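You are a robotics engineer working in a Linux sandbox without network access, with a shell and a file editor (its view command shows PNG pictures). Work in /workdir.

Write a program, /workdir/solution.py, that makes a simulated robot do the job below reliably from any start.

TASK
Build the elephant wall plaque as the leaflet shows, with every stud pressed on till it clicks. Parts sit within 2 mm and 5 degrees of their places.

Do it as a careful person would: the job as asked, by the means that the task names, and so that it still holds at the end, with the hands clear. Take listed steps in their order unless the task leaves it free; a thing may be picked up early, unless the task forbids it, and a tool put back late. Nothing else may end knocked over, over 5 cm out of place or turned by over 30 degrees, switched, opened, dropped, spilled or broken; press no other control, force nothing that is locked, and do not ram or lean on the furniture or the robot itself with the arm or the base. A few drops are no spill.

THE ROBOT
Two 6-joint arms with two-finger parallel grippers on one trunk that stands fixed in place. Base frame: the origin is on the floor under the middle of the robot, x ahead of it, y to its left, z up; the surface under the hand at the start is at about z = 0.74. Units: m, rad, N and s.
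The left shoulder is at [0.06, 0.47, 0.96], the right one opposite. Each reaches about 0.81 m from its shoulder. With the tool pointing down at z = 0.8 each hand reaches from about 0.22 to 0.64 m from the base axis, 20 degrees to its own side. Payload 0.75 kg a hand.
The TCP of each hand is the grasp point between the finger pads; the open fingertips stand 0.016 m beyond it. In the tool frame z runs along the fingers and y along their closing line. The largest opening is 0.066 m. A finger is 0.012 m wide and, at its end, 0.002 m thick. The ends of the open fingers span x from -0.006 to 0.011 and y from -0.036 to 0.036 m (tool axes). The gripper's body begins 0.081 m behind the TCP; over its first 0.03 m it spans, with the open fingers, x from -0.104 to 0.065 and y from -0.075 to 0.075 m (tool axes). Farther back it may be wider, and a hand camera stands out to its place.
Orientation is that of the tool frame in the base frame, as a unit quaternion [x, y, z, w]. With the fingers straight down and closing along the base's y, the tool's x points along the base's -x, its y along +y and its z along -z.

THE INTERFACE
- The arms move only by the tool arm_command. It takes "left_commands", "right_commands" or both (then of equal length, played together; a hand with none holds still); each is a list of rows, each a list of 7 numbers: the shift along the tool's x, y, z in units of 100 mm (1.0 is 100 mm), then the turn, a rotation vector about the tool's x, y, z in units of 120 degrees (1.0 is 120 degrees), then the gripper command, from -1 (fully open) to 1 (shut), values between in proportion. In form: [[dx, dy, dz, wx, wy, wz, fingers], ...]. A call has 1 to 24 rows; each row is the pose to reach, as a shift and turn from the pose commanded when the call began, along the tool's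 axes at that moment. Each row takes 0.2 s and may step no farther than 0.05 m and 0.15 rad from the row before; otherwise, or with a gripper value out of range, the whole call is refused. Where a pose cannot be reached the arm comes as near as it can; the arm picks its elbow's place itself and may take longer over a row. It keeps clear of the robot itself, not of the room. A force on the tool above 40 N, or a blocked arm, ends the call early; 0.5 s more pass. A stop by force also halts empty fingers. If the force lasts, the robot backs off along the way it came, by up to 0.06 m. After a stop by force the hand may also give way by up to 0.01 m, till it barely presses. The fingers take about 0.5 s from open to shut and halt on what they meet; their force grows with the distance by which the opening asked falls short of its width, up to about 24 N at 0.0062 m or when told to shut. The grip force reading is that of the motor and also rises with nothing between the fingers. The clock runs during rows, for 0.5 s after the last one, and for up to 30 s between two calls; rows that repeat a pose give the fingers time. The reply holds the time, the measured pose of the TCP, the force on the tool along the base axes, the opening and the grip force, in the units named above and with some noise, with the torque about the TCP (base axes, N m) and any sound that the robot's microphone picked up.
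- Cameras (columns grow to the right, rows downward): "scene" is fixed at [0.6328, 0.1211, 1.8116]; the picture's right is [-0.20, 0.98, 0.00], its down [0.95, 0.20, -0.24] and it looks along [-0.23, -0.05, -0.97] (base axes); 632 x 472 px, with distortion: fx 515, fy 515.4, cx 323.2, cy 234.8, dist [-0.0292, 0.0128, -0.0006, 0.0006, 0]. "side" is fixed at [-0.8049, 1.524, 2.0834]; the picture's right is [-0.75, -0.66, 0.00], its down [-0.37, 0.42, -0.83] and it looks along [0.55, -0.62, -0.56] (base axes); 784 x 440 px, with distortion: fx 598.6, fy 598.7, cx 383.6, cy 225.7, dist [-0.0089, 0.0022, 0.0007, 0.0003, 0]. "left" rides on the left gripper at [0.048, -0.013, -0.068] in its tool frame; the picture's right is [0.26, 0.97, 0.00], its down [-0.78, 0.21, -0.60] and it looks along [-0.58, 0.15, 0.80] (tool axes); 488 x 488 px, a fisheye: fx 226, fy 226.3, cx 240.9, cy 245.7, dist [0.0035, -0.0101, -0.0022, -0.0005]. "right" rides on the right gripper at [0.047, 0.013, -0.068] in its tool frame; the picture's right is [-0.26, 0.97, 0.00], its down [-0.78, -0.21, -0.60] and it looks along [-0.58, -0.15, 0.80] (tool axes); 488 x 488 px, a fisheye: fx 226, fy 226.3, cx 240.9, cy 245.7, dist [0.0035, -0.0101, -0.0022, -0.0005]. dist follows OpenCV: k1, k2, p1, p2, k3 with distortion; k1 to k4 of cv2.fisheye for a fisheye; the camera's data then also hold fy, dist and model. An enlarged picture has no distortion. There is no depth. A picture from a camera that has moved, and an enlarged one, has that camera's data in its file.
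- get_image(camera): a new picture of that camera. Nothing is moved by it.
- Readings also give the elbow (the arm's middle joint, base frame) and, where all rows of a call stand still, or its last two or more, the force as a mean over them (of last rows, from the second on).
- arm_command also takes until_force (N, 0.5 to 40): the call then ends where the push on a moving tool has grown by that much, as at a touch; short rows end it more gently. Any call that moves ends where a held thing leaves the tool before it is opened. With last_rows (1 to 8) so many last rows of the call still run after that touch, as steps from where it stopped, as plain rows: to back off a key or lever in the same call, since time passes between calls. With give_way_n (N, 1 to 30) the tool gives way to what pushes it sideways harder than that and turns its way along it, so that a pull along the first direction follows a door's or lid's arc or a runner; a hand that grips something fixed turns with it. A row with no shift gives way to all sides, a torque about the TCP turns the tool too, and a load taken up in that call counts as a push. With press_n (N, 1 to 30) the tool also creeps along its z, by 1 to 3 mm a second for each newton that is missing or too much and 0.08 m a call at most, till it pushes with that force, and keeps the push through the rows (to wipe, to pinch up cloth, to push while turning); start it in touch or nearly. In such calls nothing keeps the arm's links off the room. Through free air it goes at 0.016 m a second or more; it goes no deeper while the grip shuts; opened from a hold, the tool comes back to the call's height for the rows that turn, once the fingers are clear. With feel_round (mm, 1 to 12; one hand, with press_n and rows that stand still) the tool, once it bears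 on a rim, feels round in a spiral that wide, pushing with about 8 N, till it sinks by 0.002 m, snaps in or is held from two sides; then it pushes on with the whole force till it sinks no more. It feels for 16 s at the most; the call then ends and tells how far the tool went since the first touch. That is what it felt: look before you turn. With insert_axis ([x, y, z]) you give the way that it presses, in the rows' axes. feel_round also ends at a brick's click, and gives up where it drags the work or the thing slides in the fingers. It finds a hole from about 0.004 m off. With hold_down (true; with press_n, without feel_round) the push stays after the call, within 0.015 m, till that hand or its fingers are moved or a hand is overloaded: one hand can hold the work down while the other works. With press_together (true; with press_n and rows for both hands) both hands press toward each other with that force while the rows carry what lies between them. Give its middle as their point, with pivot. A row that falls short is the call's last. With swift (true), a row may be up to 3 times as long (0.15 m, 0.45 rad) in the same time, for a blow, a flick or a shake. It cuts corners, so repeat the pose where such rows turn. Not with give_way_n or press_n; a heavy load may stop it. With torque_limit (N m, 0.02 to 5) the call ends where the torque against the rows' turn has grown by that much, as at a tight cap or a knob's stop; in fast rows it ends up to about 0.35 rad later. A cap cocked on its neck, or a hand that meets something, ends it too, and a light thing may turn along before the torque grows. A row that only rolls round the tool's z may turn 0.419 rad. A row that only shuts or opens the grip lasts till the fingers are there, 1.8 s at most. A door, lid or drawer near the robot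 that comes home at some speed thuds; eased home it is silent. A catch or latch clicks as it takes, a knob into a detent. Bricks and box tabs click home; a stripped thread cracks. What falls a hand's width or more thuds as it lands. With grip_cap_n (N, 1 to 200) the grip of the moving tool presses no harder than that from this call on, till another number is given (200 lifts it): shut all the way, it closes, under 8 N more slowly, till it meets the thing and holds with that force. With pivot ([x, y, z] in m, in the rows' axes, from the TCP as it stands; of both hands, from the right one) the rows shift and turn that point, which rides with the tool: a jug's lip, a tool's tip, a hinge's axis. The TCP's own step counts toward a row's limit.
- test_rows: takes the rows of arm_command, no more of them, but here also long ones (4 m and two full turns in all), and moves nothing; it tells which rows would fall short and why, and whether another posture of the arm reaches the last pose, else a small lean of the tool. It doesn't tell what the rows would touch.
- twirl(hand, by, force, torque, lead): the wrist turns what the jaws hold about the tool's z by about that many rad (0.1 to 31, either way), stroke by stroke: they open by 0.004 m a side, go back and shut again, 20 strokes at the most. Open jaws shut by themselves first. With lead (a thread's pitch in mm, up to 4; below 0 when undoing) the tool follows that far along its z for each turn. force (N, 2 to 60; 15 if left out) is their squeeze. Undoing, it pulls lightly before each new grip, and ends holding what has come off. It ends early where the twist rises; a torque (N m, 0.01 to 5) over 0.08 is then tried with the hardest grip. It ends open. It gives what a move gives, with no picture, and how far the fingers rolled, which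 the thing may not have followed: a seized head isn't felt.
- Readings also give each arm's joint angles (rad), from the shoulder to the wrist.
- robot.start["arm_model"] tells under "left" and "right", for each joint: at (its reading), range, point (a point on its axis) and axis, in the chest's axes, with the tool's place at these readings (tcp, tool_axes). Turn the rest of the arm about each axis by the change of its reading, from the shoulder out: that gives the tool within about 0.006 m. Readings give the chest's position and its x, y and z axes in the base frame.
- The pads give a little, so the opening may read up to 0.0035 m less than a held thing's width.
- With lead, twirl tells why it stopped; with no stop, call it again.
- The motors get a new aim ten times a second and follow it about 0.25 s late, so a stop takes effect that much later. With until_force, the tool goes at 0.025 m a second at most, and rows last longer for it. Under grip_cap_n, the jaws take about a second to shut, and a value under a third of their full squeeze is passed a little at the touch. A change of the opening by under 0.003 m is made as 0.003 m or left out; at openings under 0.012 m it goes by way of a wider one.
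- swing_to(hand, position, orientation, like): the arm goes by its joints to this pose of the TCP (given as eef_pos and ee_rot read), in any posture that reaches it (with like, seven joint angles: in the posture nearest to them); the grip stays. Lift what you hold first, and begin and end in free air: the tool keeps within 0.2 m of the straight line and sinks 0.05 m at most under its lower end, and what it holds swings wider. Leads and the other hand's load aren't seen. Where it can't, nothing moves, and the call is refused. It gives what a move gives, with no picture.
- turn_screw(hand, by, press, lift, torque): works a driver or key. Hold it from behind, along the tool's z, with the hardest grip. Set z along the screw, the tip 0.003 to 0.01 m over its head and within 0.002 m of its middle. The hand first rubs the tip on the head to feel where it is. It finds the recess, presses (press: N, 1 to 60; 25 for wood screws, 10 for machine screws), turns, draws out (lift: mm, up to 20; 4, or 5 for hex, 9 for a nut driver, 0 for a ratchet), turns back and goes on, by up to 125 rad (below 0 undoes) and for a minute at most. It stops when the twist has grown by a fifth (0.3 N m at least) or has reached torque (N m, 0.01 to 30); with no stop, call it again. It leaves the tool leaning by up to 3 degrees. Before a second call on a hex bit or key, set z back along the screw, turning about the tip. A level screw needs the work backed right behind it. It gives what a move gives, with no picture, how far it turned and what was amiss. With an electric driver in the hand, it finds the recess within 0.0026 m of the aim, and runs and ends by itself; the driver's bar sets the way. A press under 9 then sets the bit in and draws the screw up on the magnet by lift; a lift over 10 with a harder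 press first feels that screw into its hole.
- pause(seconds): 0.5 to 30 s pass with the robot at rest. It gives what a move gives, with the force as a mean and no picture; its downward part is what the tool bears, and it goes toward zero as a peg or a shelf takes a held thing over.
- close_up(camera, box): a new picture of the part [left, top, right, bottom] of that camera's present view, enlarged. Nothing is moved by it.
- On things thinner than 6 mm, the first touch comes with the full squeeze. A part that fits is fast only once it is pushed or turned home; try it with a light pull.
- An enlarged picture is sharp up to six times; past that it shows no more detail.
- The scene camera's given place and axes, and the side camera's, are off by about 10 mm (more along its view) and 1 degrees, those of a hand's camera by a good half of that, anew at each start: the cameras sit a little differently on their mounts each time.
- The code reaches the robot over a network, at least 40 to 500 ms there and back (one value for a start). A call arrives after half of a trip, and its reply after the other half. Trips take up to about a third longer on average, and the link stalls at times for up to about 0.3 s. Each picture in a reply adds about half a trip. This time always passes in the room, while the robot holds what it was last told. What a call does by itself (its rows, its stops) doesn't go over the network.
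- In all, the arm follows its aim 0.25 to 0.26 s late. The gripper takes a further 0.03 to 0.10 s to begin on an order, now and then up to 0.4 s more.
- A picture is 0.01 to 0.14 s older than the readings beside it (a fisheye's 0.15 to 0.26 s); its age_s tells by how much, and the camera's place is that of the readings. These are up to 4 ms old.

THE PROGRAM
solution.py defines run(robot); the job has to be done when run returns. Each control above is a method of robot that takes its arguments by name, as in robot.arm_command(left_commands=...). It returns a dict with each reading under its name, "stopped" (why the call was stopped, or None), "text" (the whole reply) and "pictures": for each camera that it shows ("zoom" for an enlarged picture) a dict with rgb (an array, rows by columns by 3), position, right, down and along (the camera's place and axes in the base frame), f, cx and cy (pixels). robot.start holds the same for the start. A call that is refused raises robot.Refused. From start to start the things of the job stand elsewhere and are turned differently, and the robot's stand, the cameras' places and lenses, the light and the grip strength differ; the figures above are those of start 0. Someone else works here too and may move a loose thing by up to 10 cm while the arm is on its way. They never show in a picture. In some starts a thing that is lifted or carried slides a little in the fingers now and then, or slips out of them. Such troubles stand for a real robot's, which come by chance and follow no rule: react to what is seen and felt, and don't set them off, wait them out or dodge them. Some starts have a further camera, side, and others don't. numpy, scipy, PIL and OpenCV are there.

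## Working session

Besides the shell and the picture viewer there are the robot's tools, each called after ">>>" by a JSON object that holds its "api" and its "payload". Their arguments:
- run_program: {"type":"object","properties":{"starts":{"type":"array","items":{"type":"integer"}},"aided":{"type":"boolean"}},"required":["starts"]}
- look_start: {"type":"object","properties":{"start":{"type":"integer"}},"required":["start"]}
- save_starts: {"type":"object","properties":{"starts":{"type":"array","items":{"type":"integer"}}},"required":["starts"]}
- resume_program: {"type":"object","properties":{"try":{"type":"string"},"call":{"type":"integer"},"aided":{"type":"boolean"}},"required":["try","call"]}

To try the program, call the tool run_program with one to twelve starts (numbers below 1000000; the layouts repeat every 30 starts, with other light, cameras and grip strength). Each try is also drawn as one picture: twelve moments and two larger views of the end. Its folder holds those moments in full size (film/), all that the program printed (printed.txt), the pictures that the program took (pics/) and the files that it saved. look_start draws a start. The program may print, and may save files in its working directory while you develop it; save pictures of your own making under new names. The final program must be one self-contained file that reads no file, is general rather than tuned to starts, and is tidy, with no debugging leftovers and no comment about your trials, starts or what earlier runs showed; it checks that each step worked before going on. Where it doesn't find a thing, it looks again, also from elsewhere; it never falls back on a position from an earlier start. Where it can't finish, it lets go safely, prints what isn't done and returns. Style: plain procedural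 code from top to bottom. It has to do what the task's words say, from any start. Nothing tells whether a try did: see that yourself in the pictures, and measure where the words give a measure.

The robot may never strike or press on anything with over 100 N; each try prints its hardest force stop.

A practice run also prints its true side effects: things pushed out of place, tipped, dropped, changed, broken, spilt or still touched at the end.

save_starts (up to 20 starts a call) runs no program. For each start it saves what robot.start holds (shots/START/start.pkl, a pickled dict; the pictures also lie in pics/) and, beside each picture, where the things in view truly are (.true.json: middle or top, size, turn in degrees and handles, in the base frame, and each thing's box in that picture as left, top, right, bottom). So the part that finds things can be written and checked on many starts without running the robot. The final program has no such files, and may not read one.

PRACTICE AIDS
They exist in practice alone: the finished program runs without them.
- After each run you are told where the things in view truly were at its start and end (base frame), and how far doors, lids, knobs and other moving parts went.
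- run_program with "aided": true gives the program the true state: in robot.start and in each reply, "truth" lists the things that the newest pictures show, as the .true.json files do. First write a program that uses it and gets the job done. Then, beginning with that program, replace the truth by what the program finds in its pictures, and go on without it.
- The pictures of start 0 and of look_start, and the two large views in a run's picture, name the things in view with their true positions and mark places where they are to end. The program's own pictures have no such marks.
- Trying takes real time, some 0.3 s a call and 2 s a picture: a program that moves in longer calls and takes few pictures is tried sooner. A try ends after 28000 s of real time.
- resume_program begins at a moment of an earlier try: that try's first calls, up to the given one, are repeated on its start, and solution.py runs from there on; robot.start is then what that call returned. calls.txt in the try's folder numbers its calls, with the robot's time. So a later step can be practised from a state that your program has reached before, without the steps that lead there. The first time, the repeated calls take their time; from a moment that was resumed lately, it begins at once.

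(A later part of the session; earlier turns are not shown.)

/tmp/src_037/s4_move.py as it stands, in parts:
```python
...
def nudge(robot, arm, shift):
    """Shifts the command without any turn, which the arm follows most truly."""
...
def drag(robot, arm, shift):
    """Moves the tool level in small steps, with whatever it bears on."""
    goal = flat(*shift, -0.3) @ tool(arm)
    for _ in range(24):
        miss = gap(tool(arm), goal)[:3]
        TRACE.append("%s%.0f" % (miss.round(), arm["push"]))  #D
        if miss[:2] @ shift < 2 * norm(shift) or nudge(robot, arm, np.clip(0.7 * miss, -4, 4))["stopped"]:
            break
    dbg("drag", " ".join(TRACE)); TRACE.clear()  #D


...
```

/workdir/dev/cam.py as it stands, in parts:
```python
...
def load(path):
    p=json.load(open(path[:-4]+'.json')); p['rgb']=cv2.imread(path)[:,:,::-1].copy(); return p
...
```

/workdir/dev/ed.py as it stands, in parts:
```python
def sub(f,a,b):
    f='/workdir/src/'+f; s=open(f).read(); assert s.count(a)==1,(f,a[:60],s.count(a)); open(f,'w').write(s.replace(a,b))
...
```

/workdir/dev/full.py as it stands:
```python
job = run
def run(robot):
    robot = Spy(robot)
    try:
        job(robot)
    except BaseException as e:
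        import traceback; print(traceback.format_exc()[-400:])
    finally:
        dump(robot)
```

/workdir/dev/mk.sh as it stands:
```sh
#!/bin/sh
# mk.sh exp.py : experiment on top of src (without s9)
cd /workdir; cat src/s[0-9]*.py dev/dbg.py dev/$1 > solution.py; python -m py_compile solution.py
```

View /tmp/a.png

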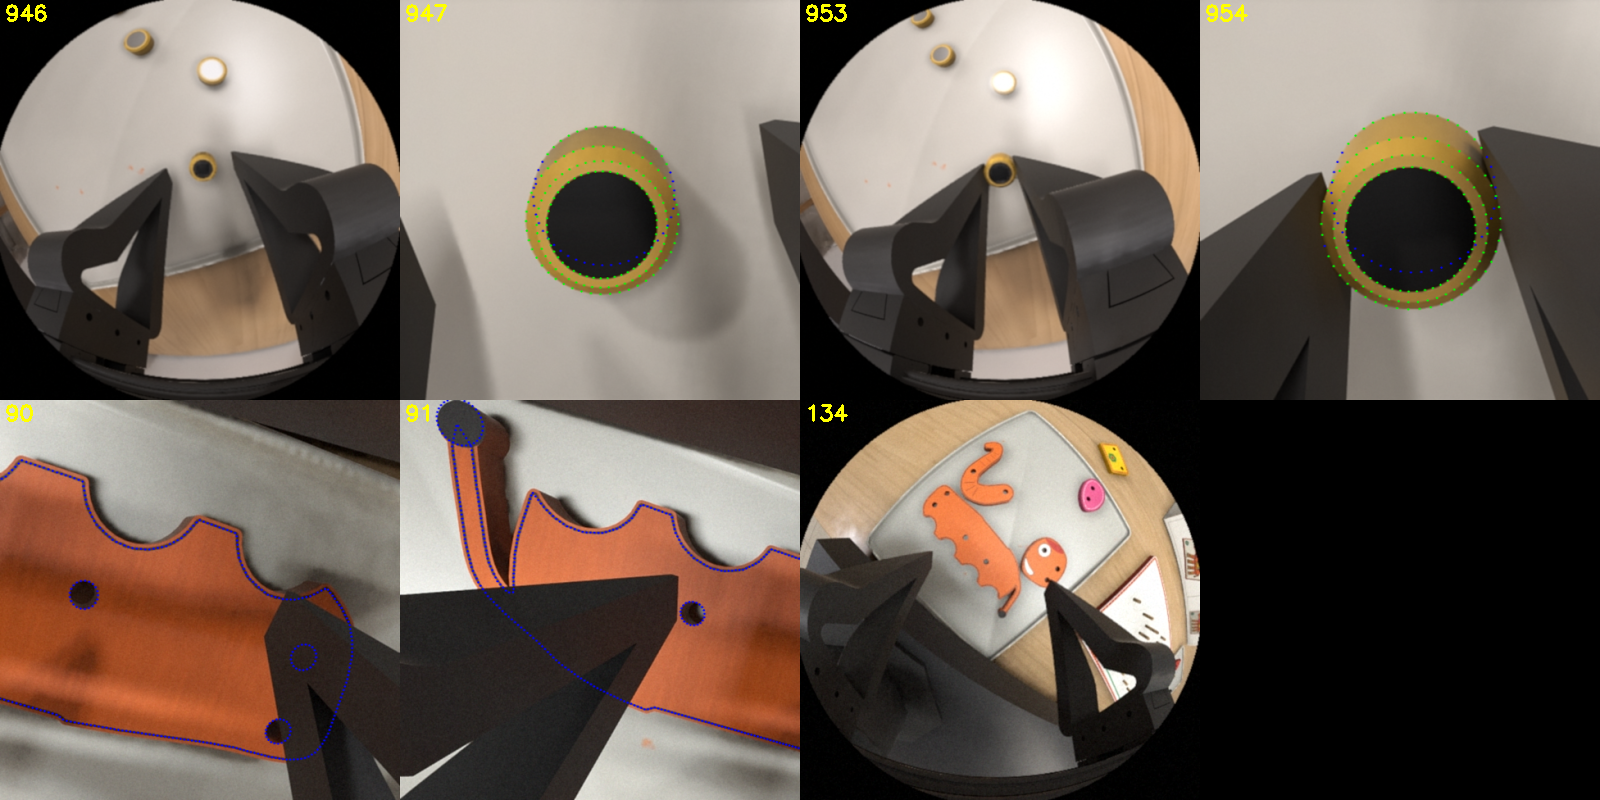

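```bash
cd /workdir/dev; cat > e_.py <<'E'
from ed import *
sub('s4_move.py','''        if miss[:2] @ shift < 2 * norm(shift) or nudge(robot, arm, np.clip(0.7 * miss, -4, 4))["stopped"]:
            break
''','''        done = miss[:2] @ shift < 2 * norm(shift) or arm["push"] > 21
        if done or nudge(robot, arm, np.clip(0.7 * miss, -4, 4))["stopped"]:
            break
''')
sub('s4_move.py','''"""Moves the tool level in small steps, with whatever it bears on."""''','''"""Moves the tool level in small steps, with whatever it bears on.  Stops if it jams."""''')
E
python e_.py; cd ..; ls shots | tr '\n' ' '
```

```text
0 1 10 11 12 13 14 15 16 17 18 19 2 3 4 5 6 7 8 9 
```

```bash
cd /workdir; python - <<'E'
import json,glob,cv2,numpy as np
t=json.load(open('shots/3/pics/000_scene.true.json')); print([x['name'] for x in t['things']], [k for k in t if k!='things'])
ims=[]
for s in (1,3,5,8,12,17):
    im=cv2.imread(f'shots/{s}/pics/000_scene.png'); ims.append(im)
cv2.imwrite('/tmp/a.png',np.vstack([np.hstack(ims[:3]),np.hstack(ims[3:])]))
E
```

```text
['elephant plaque', 'elephant body', 'elephant trunk', 'red howdah', 'elephant head', 'saddle cloth', 'elephant ear', 'elephant leg', 'elephant leg', 'elephant leg', 'elephant leg', 'mirror stud', 'mirror stud', 'mirror stud', 'mirror stud', 'mirror stud'] ['time_s']
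```

View /tmp/a.png

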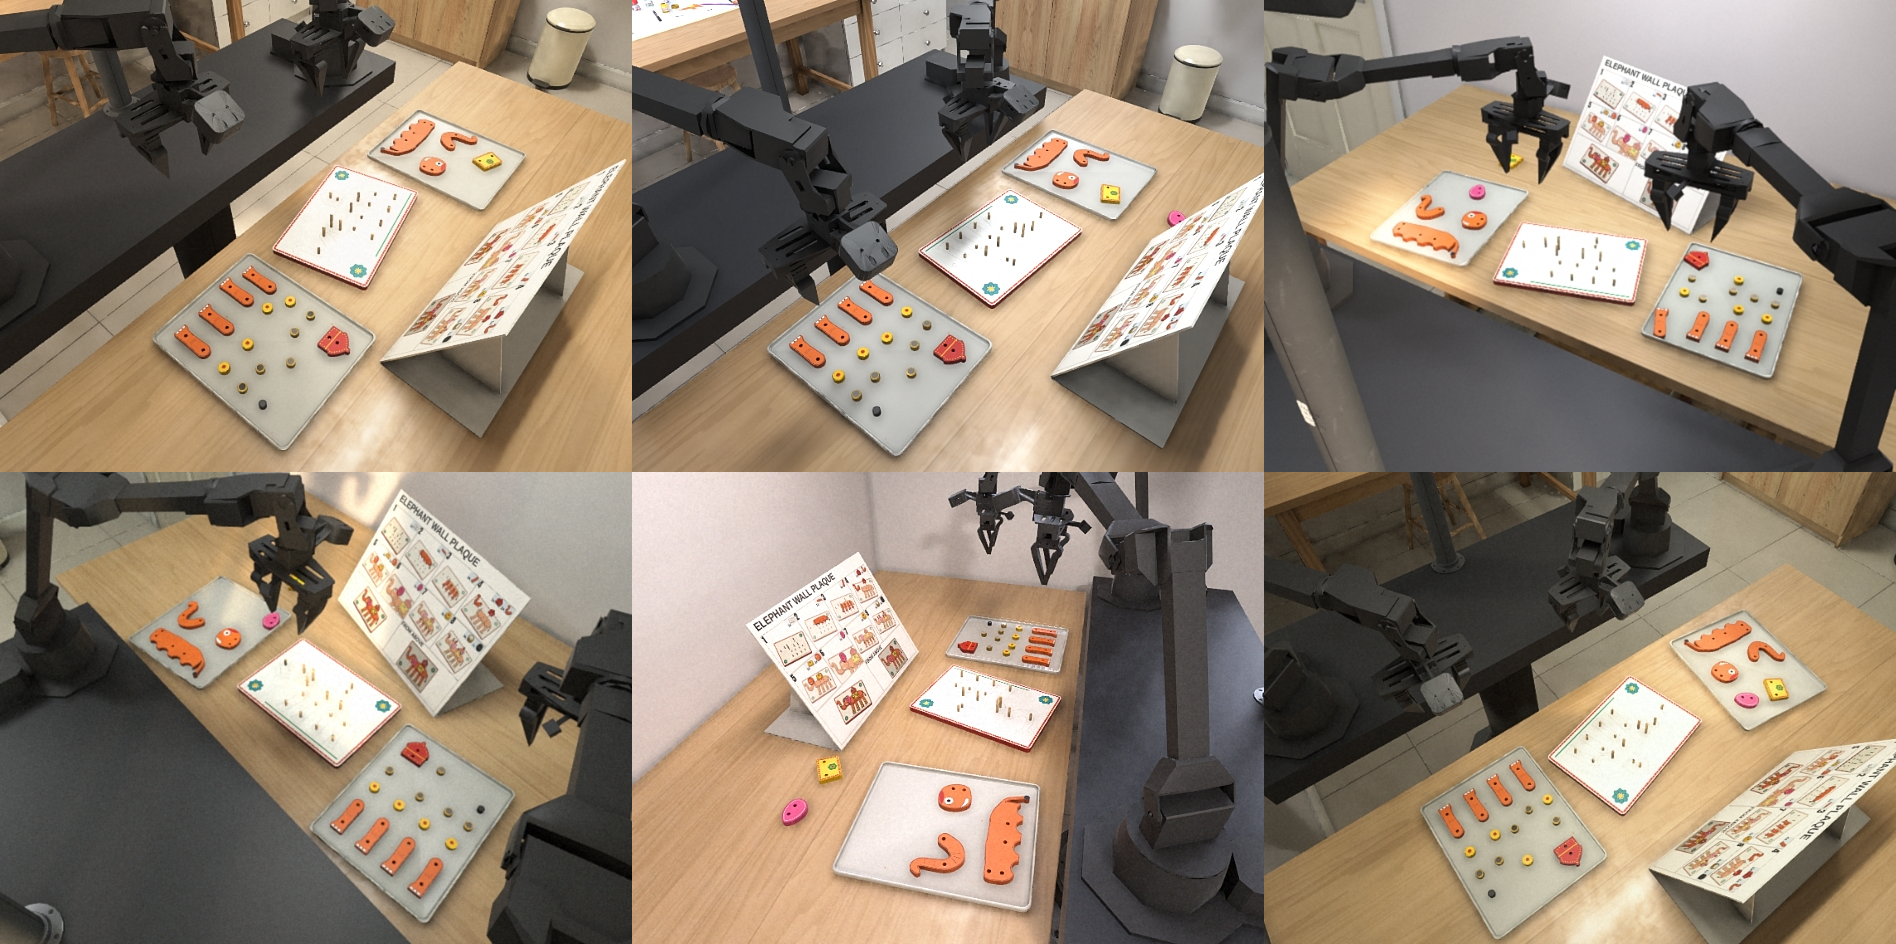

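```bash
cd /workdir; sh dev/mk.sh full.py; rm -rf runs/03[0-6]_*; rm -rf /tmp/src_038; cp -r src /tmp/src_038
```

```text
(no output)
```

>>> {"api": "run_program", "payload": {"starts": [93,95,97,99,100,101,102,103,105,106,107,108]}}

```text
start 93: the program ran to its end; ended at 1553 s after 1155 calls; force stops 0; side effects: none; picture: runs/038_start93/film.png
truly, at the start (base frame, m): elephant plaque middle [0.397, 0.086, 0.765], turned -95.0 degrees; elephant body middle [0.292, 0.418, 0.75], turned -89.0 degrees; elephant trunk middle [0.391, 0.481, 0.75], turned -89.0 degrees; red howdah middle [0.493, -0.192, 0.75], turned -88.0 degrees; elephant head middle [0.393, 0.357, 0.75], turned -89.0 degrees; saddle cloth middle [0.502, 0.376, 0.75], turned -64.0 degrees; elephant ear middle [0.657, 0.392, 0.745], turned -152.0 degrees; elephant leg middle [0.298, -0.181, 0.75], turned -88.0 degrees; elephant leg middle [0.299, -0.237, 0.75], turned -88.0 degrees; elephant leg middle [0.301, -0.293, 0.75], turned -88.0 degrees; elephant leg middle [0.303, -0.349, 0.75], turned -88.0 degrees; mirror stud middle [0.421, -0.178, 0.75], turned -88.0 degrees; mirror stud middle [0.434, -0.224, 0.75], turned -61.0 degrees; mirror stud middle [0.466, -0.267, 0.75], turned -26.0 degrees; mirror stud middle [0.425, -0.31, 0.75], turned -88.0 degrees; mirror stud middle [0.427, -0.352, 0.75], turned -88.0 degrees
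truly, at the end (base frame, m): elephant plaque middle [0.398, 0.085, 0.765], turned -95.0 degrees; elephant body middle [0.4, 0.047, 0.758], turned -96.0 degrees; elephant trunk middle [0.433, 0.18, 0.758], turned -95.0 degrees; red howdah middle [0.458, 0.041, 0.758], turned -96.0 degrees; elephant head middle [0.42, 0.138, 0.768], turned -96.0 degrees; saddle cloth middle [0.407, 0.045, 0.768], turned -96.0 degrees; elephant ear middle [0.414, 0.117, 0.778], turned -96.0 degrees; elephant leg middle [0.354, 0.119, 0.758], turned -105.0 degrees; elephant leg middle [0.344, -0.005, 0.758], turned -85.0 degrees; elephant leg middle [0.349, 0.079, 0.758], turned -97.0 degrees; elephant leg middle [0.346, 0.034, 0.758], turned -93.0 degrees; mirror stud middle [0.398, 0.027, 0.779], turned -30.0 degrees; mirror stud middle [0.458, 0.041, 0.769], turned 67.0 degrees; mirror stud middle [0.425, 0.121, 0.789], turned -148.0 degrees; mirror stud middle [0.402, 0.065, 0.779], turned 65.0 degrees; mirror stud middle [0.422, 0.198, 0.769], turned -142.0 degrees
Trying again: a tray's rim is in the way beside the ear.
The plaque is built.

start 95: the program ran to its end; ended at 1948 s after 1410 calls; force stops 0; side effects: none; picture: runs/038_start95/film.png
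truly, at the start (base frame, m): elephant plaque middle [0.471, 0.121, 0.765], turned -73.0 degrees; elephant body middle [0.372, 0.441, 0.75], turned -84.0 degrees; elephant trunk middle [0.465, 0.513, 0.75], turned -84.0 degrees; red howdah middle [0.609, -0.114, 0.75], turned -110.0 degrees; elephant head middle [0.478, 0.39, 0.75], turned -84.0 degrees; saddle cloth middle [0.746, 0.47, 0.745], turned 179.0 degrees; elephant ear middle [0.577, 0.455, 0.75], turned 115.0 degrees; elephant leg middle [0.39, -0.119, 0.75], turned 111.0 degrees; elephant leg middle [0.421, -0.185, 0.75], turned -87.0 degrees; elephant leg middle [0.424, -0.241, 0.75], turned -87.0 degrees; elephant leg middle [0.427, -0.296, 0.75], turned -87.0 degrees; mirror stud middle [0.541, -0.124, 0.75], turned -87.0 degrees; mirror stud middle [0.495, -0.165, 0.75], turned -168.0 degrees; mirror stud middle [0.546, -0.211, 0.75], turned -87.0 degrees; mirror stud middle [0.548, -0.255, 0.75], turned -87.0 degrees; mirror stud middle [0.55, -0.297, 0.75], turned -87.0 degrees
truly, at the end (base frame, m): elephant plaque middle [0.42, 0.135, 0.765], turned -78.0 degrees; elephant body middle [0.434, 0.099, 0.758], turned -77.0 degrees; elephant trunk middle [0.425, 0.235, 0.758], turned -77.0 degrees; red howdah middle [0.491, 0.11, 0.758], turned -78.0 degrees; elephant head middle [0.425, 0.192, 0.768], turned -78.0 degrees; saddle cloth middle [0.441, 0.099, 0.768], turned -78.0 degrees; elephant ear middle [0.426, 0.17, 0.778], turned -78.0 degrees; elephant leg middle [0.368, 0.153, 0.758], turned -86.0 degrees; elephant leg middle [0.376, 0.113, 0.758], turned -79.0 degrees; elephant leg middle [0.396, 0.032, 0.758], turned -68.0 degrees; elephant leg middle [0.385, 0.07, 0.758], turned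 -75.0 degrees; mirror stud middle [0.491, 0.11, 0.769], turned 118.0 degrees; mirror stud middle [0.409, 0.249, 0.769], turned -165.0 degrees; mirror stud middle [0.43, 0.116, 0.779], turned -104.0 degrees; mirror stud middle [0.435, 0.177, 0.789], turned 167.0 degrees; mirror stud middle [0.438, 0.079, 0.779], turned 138.0 degrees
Trying again: the body sits too badly in the fingers.
Trying again: the body can't be laid down there.
Trying again: the body can't be laid down there.
Trying again: the body can't be laid down there.
Trying again: a tray's rim is in the way beside the howdah.
The plaque is built.

start 97: the program ran to its end; ended at 1872 s after 1393 calls; force stops 0; side effects: none; picture: runs/038_start97/film.png
truly, at the start (base frame, m): elephant plaque middle [0.476, 0.11, 0.765], turned 175.0 degrees; elephant body middle [0.393, 0.387, 0.75], turned -90.0 degrees; elephant trunk middle [0.493, 0.449, 0.75], turned -90.0 degrees; red howdah middle [0.591, -0.192, 0.75], turned -84.0 degrees; elephant head middle [0.493, 0.325, 0.75], turned -90.0 degrees; saddle cloth middle [0.709, 0.352, 0.745], turned -96.0 degrees; elephant ear middle [0.611, 0.434, 0.75], turned 130.0 degrees; elephant leg middle [0.395, -0.194, 0.75], turned -84.0 degrees; elephant leg middle [0.401, -0.249, 0.75], turned -84.0 degrees; elephant leg middle [0.406, -0.305, 0.75], turned -84.0 degrees; elephant leg middle [0.412, -0.361, 0.75], turned -84.0 degrees; mirror stud middle [0.505, -0.19, 0.75], turned 23.0 degrees; mirror stud middle [0.523, -0.227, 0.75], turned -84.0 degrees; mirror stud middle [0.527, -0.271, 0.75], turned -84.0 degrees; mirror stud middle [0.531, -0.314, 0.75], turned -84.0 degrees; mirror stud middle [0.535, -0.356,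 0.75], turned -84.0 degrees
truly, at the end (base frame, m): elephant plaque middle [0.444, 0.105, 0.765], turned 173.0 degrees; elephant body middle [0.406, 0.104, 0.758], turned 173.0 degrees; elephant trunk middle [0.538, 0.068, 0.758], turned 173.0 degrees; red howdah middle [0.398, 0.046, 0.758], turned 172.0 degrees; elephant head middle [0.496, 0.082, 0.768], turned 173.0 degrees; saddle cloth middle [0.404, 0.097, 0.768], turned 173.0 degrees; elephant ear middle [0.475, 0.088, 0.778], turned 173.0 degrees; elephant leg middle [0.479, 0.148, 0.758], turned 164.0 degrees; elephant leg middle [0.394, 0.159, 0.758], turned 175.0 degrees; elephant leg middle [0.354, 0.161, 0.758], turned -177.0 degrees; elephant leg middle [0.438, 0.153, 0.758], turned 171.0 degrees; mirror stud middle [0.386, 0.106, 0.779], turned 119.0 degrees; mirror stud middle [0.398, 0.046, 0.769], turned 29.0 degrees; mirror stud middle [0.556, 0.078, 0.769], turned 179.0 degrees; mirror stud middle [0.424, 0.102, 0.779], turned 165.0 degrees; mirror stud middle [0.479, 0.077, 0.789], turned 128.0 degrees
The plaque is built.

start 99: the program ran to its end; ended at 1733 s after 1393 calls; force stops 0; side effects: none; picture: runs/038_start99/film.png
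truly, at the start (base frame, m): elephant plaque middle [0.36, 0.166, 0.765], turned -177.0 degrees; elephant body middle [0.222, 0.518, 0.75], turned -95.0 degrees; elephant trunk middle [0.327, 0.57, 0.75], turned -95.0 degrees; red howdah middle [0.425, -0.08, 0.75], turned -84.0 degrees; elephant head middle [0.315, 0.447, 0.75], turned -95.0 degrees; saddle cloth middle [0.585, 0.493, 0.745], turned -34.0 degrees; elephant ear middle [0.45, 0.338, 0.745], turned -99.0 degrees; elephant leg middle [0.229, -0.084, 0.75], turned -84.0 degrees; elephant leg middle [0.235, -0.14, 0.75], turned -84.0 degrees; elephant leg middle [0.242, -0.195, 0.75], turned -84.0 degrees; elephant leg middle [0.248, -0.251, 0.75], turned -84.0 degrees; mirror stud middle [0.328, -0.14, 0.75], turned -160.0 degrees; mirror stud middle [0.357, -0.116, 0.75], turned -84.0 degrees; mirror stud middle [0.362, -0.159, 0.75], turned -84.0 degrees; mirror stud middle [0.367, -0.203, 0.75], turned -84.0 degrees; mirror stud middle [0.371, -0.245, 0.75], turned -84.0 degrees
truly, at the end (base frame, m): elephant plaque middle [0.361, 0.091, 0.765], turned -174.0 degrees; elephant body middle [0.323, 0.08, 0.758], turned -174.0 degrees; elephant trunk middle [0.461, 0.075, 0.758], turned -173.0 degrees; red howdah middle [0.329, 0.023, 0.758], turned -174.0 degrees; elephant head middle [0.417, 0.08, 0.768], turned -174.0 degrees; saddle cloth middle [0.323, 0.074, 0.768], turned -174.0 degrees; elephant ear middle [0.395, 0.081, 0.778], turned -174.0 degrees; elephant leg middle [0.344, 0.136, 0.758], turned -175.0 degrees; elephant leg middle [0.385, 0.14, 0.758], turned 178.0 degrees; elephant leg middle [0.3, 0.132, 0.758], turned -172.0 degrees; elephant leg middle [0.261, 0.125, 0.758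], turned -163.0 degrees; mirror stud middle [0.329, 0.023, 0.769], turned -152.0 degrees; mirror stud middle [0.342, 0.082, 0.779], turned 62.0 degrees; mirror stud middle [0.401, 0.071, 0.789], turned -157.0 degrees; mirror stud middle [0.476, 0.089, 0.769], turned 138.0 degrees; mirror stud middle [0.304, 0.078, 0.779], turned -1.0 degrees
Trying again: the leg sits too badly in the fingers.
Trying again: the head isn't where it was.
Trying again: the mirror stud sits too badly in the fingers.
The plaque is built.

start 100: the program ran to its end; ended at 1404 s after 1136 calls; force stops 0; side effects: none; picture: runs/038_start100/film.png
truly, at the start (base frame, m): elephant plaque middle [0.442, 0.006, 0.765], turned -98.0 degrees; elephant body middle [0.329, 0.339, 0.75], turned -91.0 degrees; elephant trunk middle [0.43, 0.399, 0.75], turned -91.0 degrees; red howdah middle [0.535, -0.243, 0.75], turned -86.0 degrees; elephant head middle [0.427, 0.275, 0.75], turned -91.0 degrees; saddle cloth middle [0.514, 0.29, 0.75], turned 90.0 degrees; elephant ear middle [0.659, 0.349, 0.745], turned -111.0 degrees; elephant leg middle [0.339, -0.239, 0.75], turned -86.0 degrees; elephant leg middle [0.343, -0.295, 0.75], turned -86.0 degrees; elephant leg middle [0.347, -0.351, 0.75], turned -86.0 degrees; elephant leg middle [0.351, -0.407, 0.75], turned -86.0 degrees; mirror stud middle [0.532, -0.302, 0.75], turned 29.0 degrees; mirror stud middle [0.465, -0.276, 0.75], turned -86.0 degrees; mirror stud middle [0.405, -0.261, 0.75], turned -166.0 degrees; mirror stud middle [0.472, -0.364, 0.75], turned -86.0 degrees; mirror stud middle [0.475, -0.405, 0.75], turned -86.0 degrees
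truly, at the end (base frame, m): elephant plaque middle [0.356, 0.021, 0.765], turned -98.0 degrees; elephant body middle [0.356, -0.017, 0.758], turned -98.0 degrees; elephant trunk middle [0.396, 0.114, 0.758], turned -98.0 degrees; red howdah middle [0.414, -0.027, 0.758], turned -98.0 degrees; elephant head middle [0.38, 0.072, 0.768], turned -98.0 degrees; saddle cloth middle [0.363, -0.02, 0.768], turned -98.0 degrees; elephant ear middle [0.374, 0.051, 0.778], turned -98.0 degrees; elephant leg middle [0.308, 0.016, 0.758], turned -100.0 degrees; elephant leg middle [0.298, -0.067, 0.758], turned -88.0 degrees; elephant leg middle [0.301, -0.027, 0.758], turned -97.0 degrees; elephant leg middle [0.314, 0.056, 0.758], turned -107.0 degrees; mirror stud middle [0.386, 0.131, 0.769], turned -42.0 degrees; mirror stud middle [0.359, 0.0, 0.779], turned 14.0 degrees; mirror stud middle [0.385, 0.055, 0.789], turned 144.0 degrees; mirror stud middle [0.354, -0.038, 0.779], turned 156.0 degrees; mirror stud middle [0.414, -0.027, 0.769], turned -19.0 degrees
Trying again: the mirror stud isn't where it was.
Trying again: the black stud sits too badly in the fingers.
The plaque is built.

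start 101: the program ran to its end; ended at 1599 s after 1067 calls; force stops 0; side effects: none; picture: runs/038_start101/film.png
truly, at the start (base frame, m): elephant plaque middle [0.352, 0.055, 0.765], turned -81.0 degrees; elephant body middle [0.27, 0.403, 0.75], turned -88.0 degrees; elephant trunk middle [0.369, 0.468, 0.75], turned -88.0 degrees; red howdah middle [0.501, -0.224, 0.75], turned -44.0 degrees; elephant head middle [0.372, 0.344, 0.75], turned -88.0 degrees; saddle cloth middle [0.474, 0.431, 0.75], turned -178.0 degrees; elephant ear middle [0.626, 0.41, 0.745], turned 131.0 degrees; elephant leg middle [0.283, -0.21, 0.75], turned 98.0 degrees; elephant leg middle [0.31, -0.263, 0.75], turned 107.0 degrees; elephant leg middle [0.319, -0.312, 0.75], turned -82.0 degrees; elephant leg middle [0.327, -0.367, 0.75], turned -82.0 degrees; mirror stud middle [0.43, -0.154, 0.75], turned 71.0 degrees; mirror stud middle [0.414, -0.211, 0.75], turned -170.0 degrees; mirror stud middle [0.438, -0.271, 0.75], turned -82.0 degrees; mirror stud middle [0.444, -0.315, 0.75], turned -82.0 degrees; mirror stud middle [0.45, -0.356, 0.75], turned -82.0 degrees
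truly, at the end (base frame, m): elephant plaque middle [0.35, 0.051, 0.765], turned -80.0 degrees; elephant body middle [0.362, 0.014, 0.758], turned -80.0 degrees; elephant trunk middle [0.36, 0.152, 0.758], turned -80.0 degrees; red howdah middle [0.42, 0.023, 0.758], turned -80.0 degrees; elephant head middle [0.357, 0.107, 0.768], turned -80.0 degrees; saddle cloth middle [0.37, 0.015, 0.768], turned -81.0 degrees; elephant ear middle [0.358, 0.086, 0.778], turned -80.0 degrees; elephant leg middle [0.299, 0.072, 0.758], turned -89.0 degrees; elephant leg middle [0.306, 0.031, 0.758], turned -82.0 degrees; elephant leg middle [0.313, -0.012, 0.758], turned -78.0 degrees; elephant leg middle [0.322, -0.05, 0.758], turned -71.0 degrees; mirror stud middle [0.366, -0.005, 0.779], turned 135.0 degrees; mirror stud middle [0.359, 0.032, 0.779], turned 153.0 degrees; mirror stud middle [0.42, 0.023, 0.769], turned -9.0 degrees; mirror stud middle [0.367, 0.092, 0.789], turned 35.0 degrees; mirror stud middle [0.344, 0.165, 0.769], turned -159.0 degrees
Trying again: a tray's rim is in the way beside the mirror stud.
Trying again: the fingers don't get down beside the mirror stud.
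Trying again: a tray's rim is in the way beside the mirror stud.
The plaque is built.

start 102: the program ran to its end; ended at 1422 s after 1165 calls; force stops 0; side effects: none; picture: runs/038_start102/film.png
truly, at the start (base frame, m): elephant plaque middle [0.386, 0.053, 0.765], turned -14.0 degrees; elephant body middle [0.275, 0.405, 0.75], turned -86.0 degrees; elephant trunk middle [0.371, 0.474, 0.75], turned -86.0 degrees; red howdah middle [0.494, -0.186, 0.75], turned -91.0 degrees; elephant head middle [0.379, 0.35, 0.75], turned -86.0 degrees; saddle cloth middle [0.637, 0.343, 0.745], turned 125.0 degrees; elephant ear middle [0.645, 0.456, 0.745], turned 175.0 degrees; elephant leg middle [0.299, -0.163, 0.75], turned -91.0 degrees; elephant leg middle [0.298, -0.219, 0.75], turned -91.0 degrees; elephant leg middle [0.296, -0.275, 0.75], turned -91.0 degrees; elephant leg middle [0.295, -0.331, 0.75], turned -91.0 degrees; mirror stud middle [0.432, -0.196, 0.75], turned -146.0 degrees; mirror stud middle [0.464, -0.272, 0.75], turned 175.0 degrees; mirror stud middle [0.42, -0.256, 0.75], turned -91.0 degrees; mirror stud middle [0.419, -0.3, 0.75], turned -91.0 degrees; mirror stud middle [0.418, -0.342, 0.75], turned -91.0 degrees
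truly, at the end (base frame, m): elephant plaque middle [0.386, 0.053, 0.765], turned -14.0 degrees; elephant body middle [0.424, 0.05, 0.758], turned -14.0 degrees; elephant trunk middle [0.298, 0.102, 0.758], turned -13.0 degrees; red howdah middle [0.44, 0.106, 0.758], turned -14.0 degrees; elephant head middle [0.338, 0.082, 0.768], turned -14.0 degrees; saddle cloth middle [0.427, 0.056, 0.768], turned -14.0 degrees; elephant ear middle [0.358, 0.074, 0.778], turned -14.0 degrees; elephant leg middle [0.347, 0.014, 0.758], turned -22.0 degrees; elephant leg middle [0.387, 0.004, 0.758], turned -16.0 degrees; elephant leg middle [0.468, -0.013, 0.758], turned -4.0 degrees; elephant leg middle [0.429, -0.006, 0.758], turned -12.0 degrees; mirror stud middle [0.444, 0.045, 0.779], turned -159.0 degrees; mirror stud middle [0.355, 0.085, 0.789], turned -17.0 degrees; mirror stud middle [0.407, 0.054, 0.779], turned -125.0 degrees; mirror stud middle [0.44, 0.106, 0.769], turned 82.0 degrees; mirror stud middle [0.279, 0.094, 0.769], turned -66.0 degrees
Trying again: the yellow stud sits too badly in the fingers.
The plaque is built.

start 103: the program ran to its end; ended at 2015 s after 1284 calls; force stops 0; side effects: none; picture: runs/038_start103/film.png
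truly, at the start (base frame, m): elephant plaque middle [0.461, 0.124, 0.765], turned -78.0 degrees; elephant body middle [0.31, 0.444, 0.75], turned -92.0 degrees; elephant trunk middle [0.412, 0.503, 0.75], turned -92.0 degrees; red howdah middle [0.555, -0.122, 0.75], turned -86.0 degrees; elephant head middle [0.408, 0.379, 0.75], turned -92.0 degrees; saddle cloth middle [0.636, 0.5, 0.745], turned -10.0 degrees; elephant ear middle [0.517, 0.484, 0.75], turned -72.0 degrees; elephant leg middle [0.359, -0.118, 0.75], turned -86.0 degrees; elephant leg middle [0.351, -0.186, 0.75], turned -88.0 degrees; elephant leg middle [0.366, -0.23, 0.75], turned -86.0 degrees; elephant leg middle [0.37, -0.286, 0.75], turned -86.0 degrees; mirror stud middle [0.46, -0.153, 0.75], turned -149.0 degrees; mirror stud middle [0.483, -0.211, 0.75], turned -125.0 degrees; mirror stud middle [0.531, -0.193, 0.75], turned 127.0 degrees; mirror stud middle [0.491, -0.243, 0.75], turned -86.0 degrees; mirror stud middle [0.494, -0.285, 0.75], turned -86.0 degrees
truly, at the end (base frame, m): elephant plaque middle [0.426, 0.123, 0.765], turned -79.0 degrees; elephant body middle [0.439, 0.086, 0.758], turned -79.0 degrees; elephant trunk middle [0.433, 0.224, 0.758], turned -79.0 degrees; red howdah middle [0.497, 0.097, 0.758], turned -78.0 degrees; elephant head middle [0.432, 0.18, 0.768], turned -79.0 degrees; saddle cloth middle [0.447, 0.087, 0.768], turned -79.0 degrees; elephant ear middle [0.433, 0.158, 0.778], turned -79.0 degrees; elephant leg middle [0.39, 0.059, 0.758], turned -77.0 degrees; elephant leg middle [0.374, 0.142, 0.758], turned -88.0 degrees; elephant leg middle [0.4, 0.02, 0.758], turned -69.0 degrees; elephant leg middle [0.382, 0.102, 0.758], turned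 -81.0 degrees; mirror stud middle [0.443, 0.067, 0.779], turned 45.0 degrees; mirror stud middle [0.442, 0.165, 0.789], turned 23.0 degrees; mirror stud middle [0.436, 0.104, 0.779], turned -60.0 degrees; mirror stud middle [0.496, 0.097, 0.769], turned -129.0 degrees; mirror stud middle [0.417, 0.237, 0.769], turned 85.0 degrees
Trying again: the left arm didn't get to its goal (stopped in row 4 (left hand): the held thing left the tool; the commanded pose is now the measured one).
Trying again: the mirror stud sits too badly in the fingers.
The plaque is built.

start 105: the program ran to its end; ended at 1610 s after 1240 calls; force stops 0; side effects: none; picture: runs/038_start105/film.png
truly, at the start (base frame, m): elephant plaque middle [0.409, 0.081, 0.765], turned 93.0 degrees; elephant body middle [0.276, 0.411, 0.75], turned -89.0 degrees; elephant trunk middle [0.374, 0.476, 0.75], turned -89.0 degrees; red howdah middle [0.503, -0.189, 0.75], turned -82.0 degrees; elephant head middle [0.378, 0.352, 0.75], turned -89.0 degrees; saddle cloth middle [0.658, 0.387, 0.745], turned 74.0 degrees; elephant ear middle [0.497, 0.368, 0.75], turned -79.0 degrees; elephant leg middle [0.307, -0.2, 0.75], turned -82.0 degrees; elephant leg middle [0.315, -0.256, 0.75], turned -82.0 degrees; elephant leg middle [0.324, -0.311, 0.75], turned -82.0 degrees; elephant leg middle [0.332, -0.367, 0.75], turned -82.0 degrees; mirror stud middle [0.424, -0.232, 0.75], turned -93.0 degrees; mirror stud middle [0.392, -0.252, 0.75], turned -43.0 degrees; mirror stud middle [0.443, -0.271, 0.75], turned -82.0 degrees; mirror stud middle [0.449, -0.314, 0.75], turned -82.0 degrees; mirror stud middle [0.455, -0.356, 0.75], turned -82.0 degrees
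truly, at the end (base frame, m): elephant plaque middle [0.409, 0.081, 0.765], turned 93.0 degrees; elephant body middle [0.401, 0.118, 0.758], turned 93.0 degrees; elephant trunk middle [0.388, -0.018, 0.758], turned 94.0 degrees; red howdah middle [0.343, 0.116, 0.758], turned 93.0 degrees; elephant head middle [0.395, 0.025, 0.768], turned 93.0 degrees; saddle cloth middle [0.394, 0.119, 0.768], turned 94.0 degrees; elephant ear middle [0.397, 0.047, 0.778], turned 93.0 degrees; elephant leg middle [0.457, 0.054, 0.758], turned 84.0 degrees; elephant leg middle [0.453, 0.139, 0.758], turned 95.0 degrees; elephant leg middle [0.456, 0.095, 0.758], turned 91.0 degrees; elephant leg middle [0.449, 0.178, 0.758], turned 103.0 degrees; mirror stud middle [0.4, 0.138, 0.779], turned 150.0 degrees; mirror stud middle [0.402, 0.1, 0.779], turned 109.0 degrees; mirror stud middle [0.343, 0.116, 0.769], turned -81.0 degrees; mirror stud middle [0.387, 0.042, 0.789], turned -143.0 degrees; mirror stud middle [0.401, -0.034, 0.769], turned -156.0 degrees
Trying again: the body isn't where it was.
The plaque is built.

start 106: the program ran to its end; ended at 1803 s after 1217 calls; force stops 0; side effects: none; picture: runs/038_start106/film.png
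truly, at the start (base frame, m): elephant plaque middle [0.501, 0.037, 0.765], turned -6.0 degrees; elephant body middle [0.359, 0.352, 0.75], turned -92.0 degrees; elephant trunk middle [0.461, 0.411, 0.75], turned -92.0 degrees; red howdah middle [0.595, -0.169, 0.75], turned -43.0 degrees; elephant head middle [0.457, 0.287, 0.75], turned -92.0 degrees; saddle cloth middle [0.569, 0.374, 0.75], turned 71.0 degrees; elephant ear middle [0.704, 0.35, 0.745], turned 30.0 degrees; elephant leg middle [0.379, -0.164, 0.75], turned 58.0 degrees; elephant leg middle [0.41, -0.228, 0.75], turned -89.0 degrees; elephant leg middle [0.411, -0.284, 0.75], turned -89.0 degrees; elephant leg middle [0.412, -0.34, 0.75], turned -89.0 degrees; mirror stud middle [0.592, -0.27, 0.75], turned 112.0 degrees; mirror stud middle [0.525, -0.199, 0.75], turned 161.0 degrees; mirror stud middle [0.44, -0.153, 0.75], turned -105.0 degrees; mirror stud middle [0.535, -0.303, 0.75], turned -89.0 degrees; mirror stud middle [0.536, -0.345, 0.75], turned -89.0 degrees
truly, at the end (base frame, m): elephant plaque middle [0.464, 0.03, 0.765], turned -5.0 degrees; elephant body middle [0.502, 0.032, 0.758], turned -5.0 degrees; elephant trunk middle [0.369, 0.064, 0.758], turned -4.0 degrees; red howdah middle [0.508, 0.09, 0.758], turned -5.0 degrees; elephant head middle [0.411, 0.051, 0.768], turned -5.0 degrees; saddle cloth middle [0.504, 0.04, 0.768], turned -5.0 degrees; elephant ear middle [0.433, 0.046, 0.778], turned -4.0 degrees; elephant leg middle [0.43, -0.014, 0.758], turned -14.0 degrees; elephant leg middle [0.515, -0.022, 0.758], turned -3.0 degrees; elephant leg middle [0.471, -0.018, 0.758], turned -7.0 degrees; elephant leg middle [0.555, -0.023, 0.758], turned 6.0 degrees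; mirror stud middle [0.522, 0.031, 0.779], turned -91.0 degrees; mirror stud middle [0.508, 0.09, 0.769], turned -103.0 degrees; mirror stud middle [0.484, 0.034, 0.779], turned -40.0 degrees; mirror stud middle [0.428, 0.057, 0.789], turned 54.0 degrees; mirror stud middle [0.352, 0.053, 0.769], turned -164.0 degrees
Trying again: a tray's rim is in the way beside the yellow stud.
Trying again: a tray's rim is in the way beside the mirror stud.
The plaque is built.

start 107: the program ran to its end; ended at 1931 s after 1226 calls; force stops 0; side effects: none; picture: runs/038_start107/film.png
truly, at the start (base frame, m): elephant plaque middle [0.473, 0.067, 0.765], turned -77.0 degrees; elephant body middle [0.381, 0.451, 0.75], turned -98.0 degrees; elephant trunk middle [0.489, 0.499, 0.75], turned -98.0 degrees; red howdah middle [0.608, -0.182, 0.75], turned -90.0 degrees; elephant head middle [0.472, 0.376, 0.75], turned -98.0 degrees; saddle cloth middle [0.582, 0.435, 0.75], turned -31.0 degrees; elephant ear middle [0.562, 0.355, 0.75], turned -48.0 degrees; elephant leg middle [0.413, -0.164, 0.75], turned -90.0 degrees; elephant leg middle [0.413, -0.22, 0.75], turned -90.0 degrees; elephant leg middle [0.413, -0.276, 0.75], turned -90.0 degrees; elephant leg middle [0.413, -0.332, 0.75], turned -90.0 degrees; mirror stud middle [0.536, -0.166, 0.75], turned -90.0 degrees; mirror stud middle [0.483, -0.197, 0.75], turned -142.0 degrees; mirror stud middle [0.5, -0.241, 0.75], turned -180.0 degrees; mirror stud middle [0.536, -0.298, 0.75], turned -90.0 degrees; mirror stud middle [0.536, -0.34, 0.75], turned -90.0 degrees
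truly, at the end (base frame, m): elephant plaque middle [0.441, 0.062, 0.765], turned -79.0 degrees; elephant body middle [0.454, 0.026, 0.758], turned -79.0 degrees; elephant trunk middle [0.448, 0.163, 0.758], turned -79.0 degrees; red howdah middle [0.512, 0.037, 0.758], turned -79.0 degrees; elephant head middle [0.447, 0.119, 0.768], turned -79.0 degrees; saddle cloth middle [0.461, 0.027, 0.768], turned -79.0 degrees; elephant ear middle [0.449, 0.097, 0.778], turned -79.0 degrees; elephant leg middle [0.415, -0.039, 0.758], turned -69.0 degrees; elephant leg middle [0.405, -0.001, 0.758], turned -77.0 degrees; elephant leg middle [0.389, 0.082, 0.758], turned -87.0 degrees; elephant leg middle [0.396, 0.042, 0.758], turned -81.0 degrees; mirror stud middle [0.457, 0.104, 0.789], turned -57.0 degrees; mirror stud middle [0.451, 0.044, 0.779], turned 81.0 degrees; mirror stud middle [0.458, 0.007, 0.779], turned 76.0 degrees; mirror stud middle [0.433, 0.177, 0.769], turned 18.0 degrees; mirror stud middle [0.511, 0.036, 0.769], turned -177.0 degrees
Trying again: the mirror stud sits too badly in the fingers.
The plaque is built.

start 108: the program ran to its end; ended at 2133 s after 1414 calls; force stops 1, the hardest at 40 N; side effects: none; picture: runs/038_start108/film.png
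truly, at the start (base frame, m): elephant plaque middle [0.469, 0.057, 0.765], turned 93.0 degrees; elephant body middle [0.383, 0.383, 0.75], turned -90.0 degrees; elephant trunk middle [0.483, 0.444, 0.75], turned -90.0 degrees; red howdah middle [0.589, -0.167, 0.75], turned -85.0 degrees; elephant head middle [0.483, 0.32, 0.75], turned -90.0 degrees; saddle cloth middle [0.73, 0.367, 0.745], turned 116.0 degrees; elephant ear middle [0.604, 0.37, 0.75], turned 142.0 degrees; elephant leg middle [0.4, -0.196, 0.75], turned -84.0 degrees; elephant leg middle [0.407, -0.251, 0.75], turned -84.0 degrees; elephant leg middle [0.413, -0.307, 0.75], turned -84.0 degrees; elephant leg middle [0.419, -0.362, 0.75], turned -84.0 degrees; mirror stud middle [0.538, -0.215, 0.75], turned 61.0 degrees; mirror stud middle [0.575, -0.25, 0.75], turned 45.0 degrees; mirror stud middle [0.533, -0.271, 0.75], turned -84.0 degrees; mirror stud middle [0.538, -0.314, 0.75], turned -84.0 degrees; mirror stud middle [0.543, -0.356, 0.75], turned -84.0 degrees
truly, at the end (base frame, m): elephant plaque middle [0.432, 0.058, 0.765], turned 96.0 degrees; elephant body middle [0.423, 0.096, 0.758], turned 95.0 degrees; elephant trunk middle [0.416, -0.042, 0.758], turned 96.0 degrees; red howdah middle [0.365, 0.091, 0.758], turned 95.0 degrees; elephant head middle [0.421, 0.003, 0.768], turned 96.0 degrees; saddle cloth middle [0.415, 0.096, 0.768], turned 96.0 degrees; elephant ear middle [0.422, 0.024, 0.778], turned 96.0 degrees; elephant leg middle [0.474, 0.118, 0.758], turned 97.0 degrees; elephant leg middle [0.482, 0.034, 0.758], turned 87.0 degrees; elephant leg middle [0.468, 0.158, 0.758], turned 106.0 degrees; elephant leg middle [0.478, 0.075, 0.758], turned 94.0 degrees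; mirror stud middle [0.424, 0.078, 0.779], turned 89.0 degrees; mirror stud middle [0.42, 0.116, 0.779], turned -149.0 degrees; mirror stud middle [0.412, 0.018, 0.789], turned 10.0 degrees; mirror stud middle [0.364, 0.091, 0.769], turned 18.0 degrees; mirror stud middle [0.429, -0.056, 0.769], turned 20.0 degrees
Trying again: the howdah isn't where it was.
Trying again: the howdah isn't where it was.
The plaque is built.
```

```bash
cd /workdir; for d in runs/038_*; do echo -n "${d#*start}:$(grep -c 'HEARD.*snap' $d/dbg.txt) $(grep 'HEARD' $d/dbg.txt | grep -v snap | cut -c1-60 | tr '\n' ';') "; done; echo; grep -B3 -A2 "passed its limit" runs/038_start108/dbg.txt | cut -c1-200; n=$(grep -n "body sits too badly" runs/038_start95/dbg.txt | cut -d: -f1); sed -n "$((n-9)),$((n+32))p" runs/038_start95/dbg.txt | cut -c1-190
```

```text
100:10  101:10  102:10  103:10  105:10  106:10 [1044] HEARD thud; 107:10  108:10  93:10  95:10  97:10  99:10  
[1256] push on 4.0 lean 25
[1273] sink s576 13.4/1.5/2 4.3/1.1/4 3.9/1.1/3 3.9/0.6/3 1.9/1.0/3 1.8/1.3/4 1.7/1.3/5 1.5/1.4/5 1.5/1.3/5 1.6/1.2/5 1.6/1.1/3 1.6/0.8/4 1.5/0.6/4 1.5/0.7/5 1.5/0.8/7
[1279] HEARD snap
[1279] STOPPED stopped in row 2 (right hand): the force on the tool passed its limit at 40 N (the readings are from after the stop); the commanded pose is now the measured one
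[1279] press 0.2(-0.1,-0.3)9N 0.6(-0.4,-1.2)13N 0.8(-0.8,-2.6)17N 0.9(-0.8,-2.8)22N 1.2(-0.8,-3.4)24N 0.6(0.6,-3.8)0N
[1282] PLAN mirror stud right 3.9 -25.0 [-14.7  88.   10.7   0.    0.    0. ] at [-7.  0.] -0
[161] lined up [ 2.8  0.5 26.6 -1.9 15.5 -0.7]
[163] plaque 786 0.77 [-6.3 -4.1 -0.1 -0.   0.  -1.9] sd [0.1  0.07 0.07]
[165] measure body outline 119 0.43 [-0.2 -0.3 -3.6 -3.2  5.2 -0.9] lines 555 0.85 [ 0.3 -0.3 -5.9 -1.   8.2 -0.5]
[165] lined up [  4.4   2.9  29.6 -14.   21.    0.5]
[166] sink s425 47.3/4.5/3 47.1/6.2/8
[168] plaque 793 0.78 [ 0.9  0.4 -0.   0.  -0.   0.1] sd [0.11 0.08 0.07]
[170] measure body outline 214 0.78 [-0.1 -0.1  0.6  0.3 -0.3 -0.1] lines 550 0.85 [-0.  -0.1  0.3  0.  -0.4 -0. ]
[170] STUCK [52.4  56.66 36.66 23.63] [  4.5   3.1  29.9 -13.6  20.3   0.1]
[170] overhang 0.5
[170] TROUBLE the body sits too badly in the fingers
[173] plaque 653 0.83 [-0.9  0.2 -0.3 -0.  -0.  -0.1] sd [0.51 0.16 0.16]
[175] measure body outline 203 0.74 [-0.2  0.1  0.2  0.4  0.2 -0. ] lines 552 0.85 [-0.1  0.1 -0.2 -0.   0.   0. ]
[177] sink s332 14.6/1.4/4 8.5/0.9/10
[177] TROUBLE the body can't be laid down there
[180] plaque 638 0.83 [-0.2 -0.1 -0.4 -0.  -0.   0. ] sd [0.51 0.17 0.16]
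[182] measure body outline 196 0.72 [-0.1 -0.   0.5  0.4  0.2 -0. ] lines 545 0.84 [ 0. -0.  0. -0.  0. -0.]
[184] sink s333 14.1/1.3/4 9.3/0.8/14
[184] TROUBLE the body can't be laid down there
[187] plaque 639 0.82 [ 0.   0.  -0.1 -0.  -0.   0. ] sd [0.51 0.16 0.16]
[189] measure body outline 197 0.72 [-0.1 -0.1  0.4  0.3  0.2 -0.1] lines 547 0.85 [ 0.  -0.1 -0.  -0.1  0.  -0.1]
[191] sink s332 13.2/2.7/4 7.6/2.7/7
[191] TROUBLE the body can't be laid down there
[194] plaque 639 0.82 [ 0.1 -0.   0.2 -0.   0.  -0. ] sd [0.51 0.16 0.16]
[196] measure body outline 196 0.72 [-0.2  0.1  0.4  0.5  0.3 -0. ] lines 552 0.86 [-0.1  0.1 -0.   0.   0.1  0. ]
[198] sink s331 12.4/1.8/3 7.5/2.0/10
[200] TIME 240 cpu 30 mem 311
[203] PLAN body left 0.5 0.0 final at [-38.   1.] -176
[208] measure body outline 235 0.85 [ 0.1 -0.1  0.8  0.4  0.2  0.2] lines 595 0.89 [ 0.4  0.   0.2  0.3 -0.1  0.2]
[212] measure body outline 235 0.84 [-0.4  0.   0.3  0.1  0.3 -0.1] lines 562 0.85 [-0.2  0.2 -0.1 -0.1  0.1 -0.1]
[216] sink s307 17.0/0.8/2 11.9/0.6/3 6.8/0.6/3 2.8/0.4/3 -0.5/0.3/3
[217] picked body left -0.5 width 54.2/54.8
[221] measure body outline 222 0.78 [-0.3 -0.1 -0.1  0.4  0.3 -0.2] lines 485 0.72 [-0.1  0.1 -0.4  0.2  0.2 -0.1]
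[223] plaque 420 0.59 [ 0.9 -0.2  0.7  0.1  0.   0.1] sd [0.14 0.18 0.1 ]
[225] measure body outline 222 0.78 [-0.1 -0.1 -0.1  0.4  0.1  0.1] lines 556 0.83 [-0.   0.1 -0.3 -0.   0.   0. ]
[225] overhang 0.0
[227] plaque 396 0.57 [ 0.  -0.1  0.1  0.   0.   0. ] sd [0.13 0.09 0.08]
[229] measure body outline 223 0.78 [-0.1 -0.1  0.4  0.4  0.1  0. ] lines 550 0.82 [0.  0.1 0.1 0.  0.  0. ]
[229] lined up [ 0.   2.3 45.5  0.5 -0.1  0.1]
[244] sink s493 45.4/2.4/1 42.2/3.7/2 41.6/4.1/2 38.6/0.9/1 38.4/0.7/1 37.0/0.6/1 36.6/0.7/1 36.5/0.5/1 35.2/0.3/2 32.5/0.2/2 26.5/0.0/3 25.4/0.2/5 20.5/0.2/2 13.8/0.1/2 6.6/0.2/3 0.6/0.0/4
[248] plaque 464 0.68 [ 0.2  0.1 -0.1  0.  -0.  -0. ] sd [0.13 0.14 0.08]
[250] TIME 272 cpu 31 mem 311
[250] measure body outline 221 0.80 [-0.4 -0.3  1.   0.7  0.3  0.2] lines 534 0.79 [-0.3  0.   0.3  0.1  0.   0.2]
```

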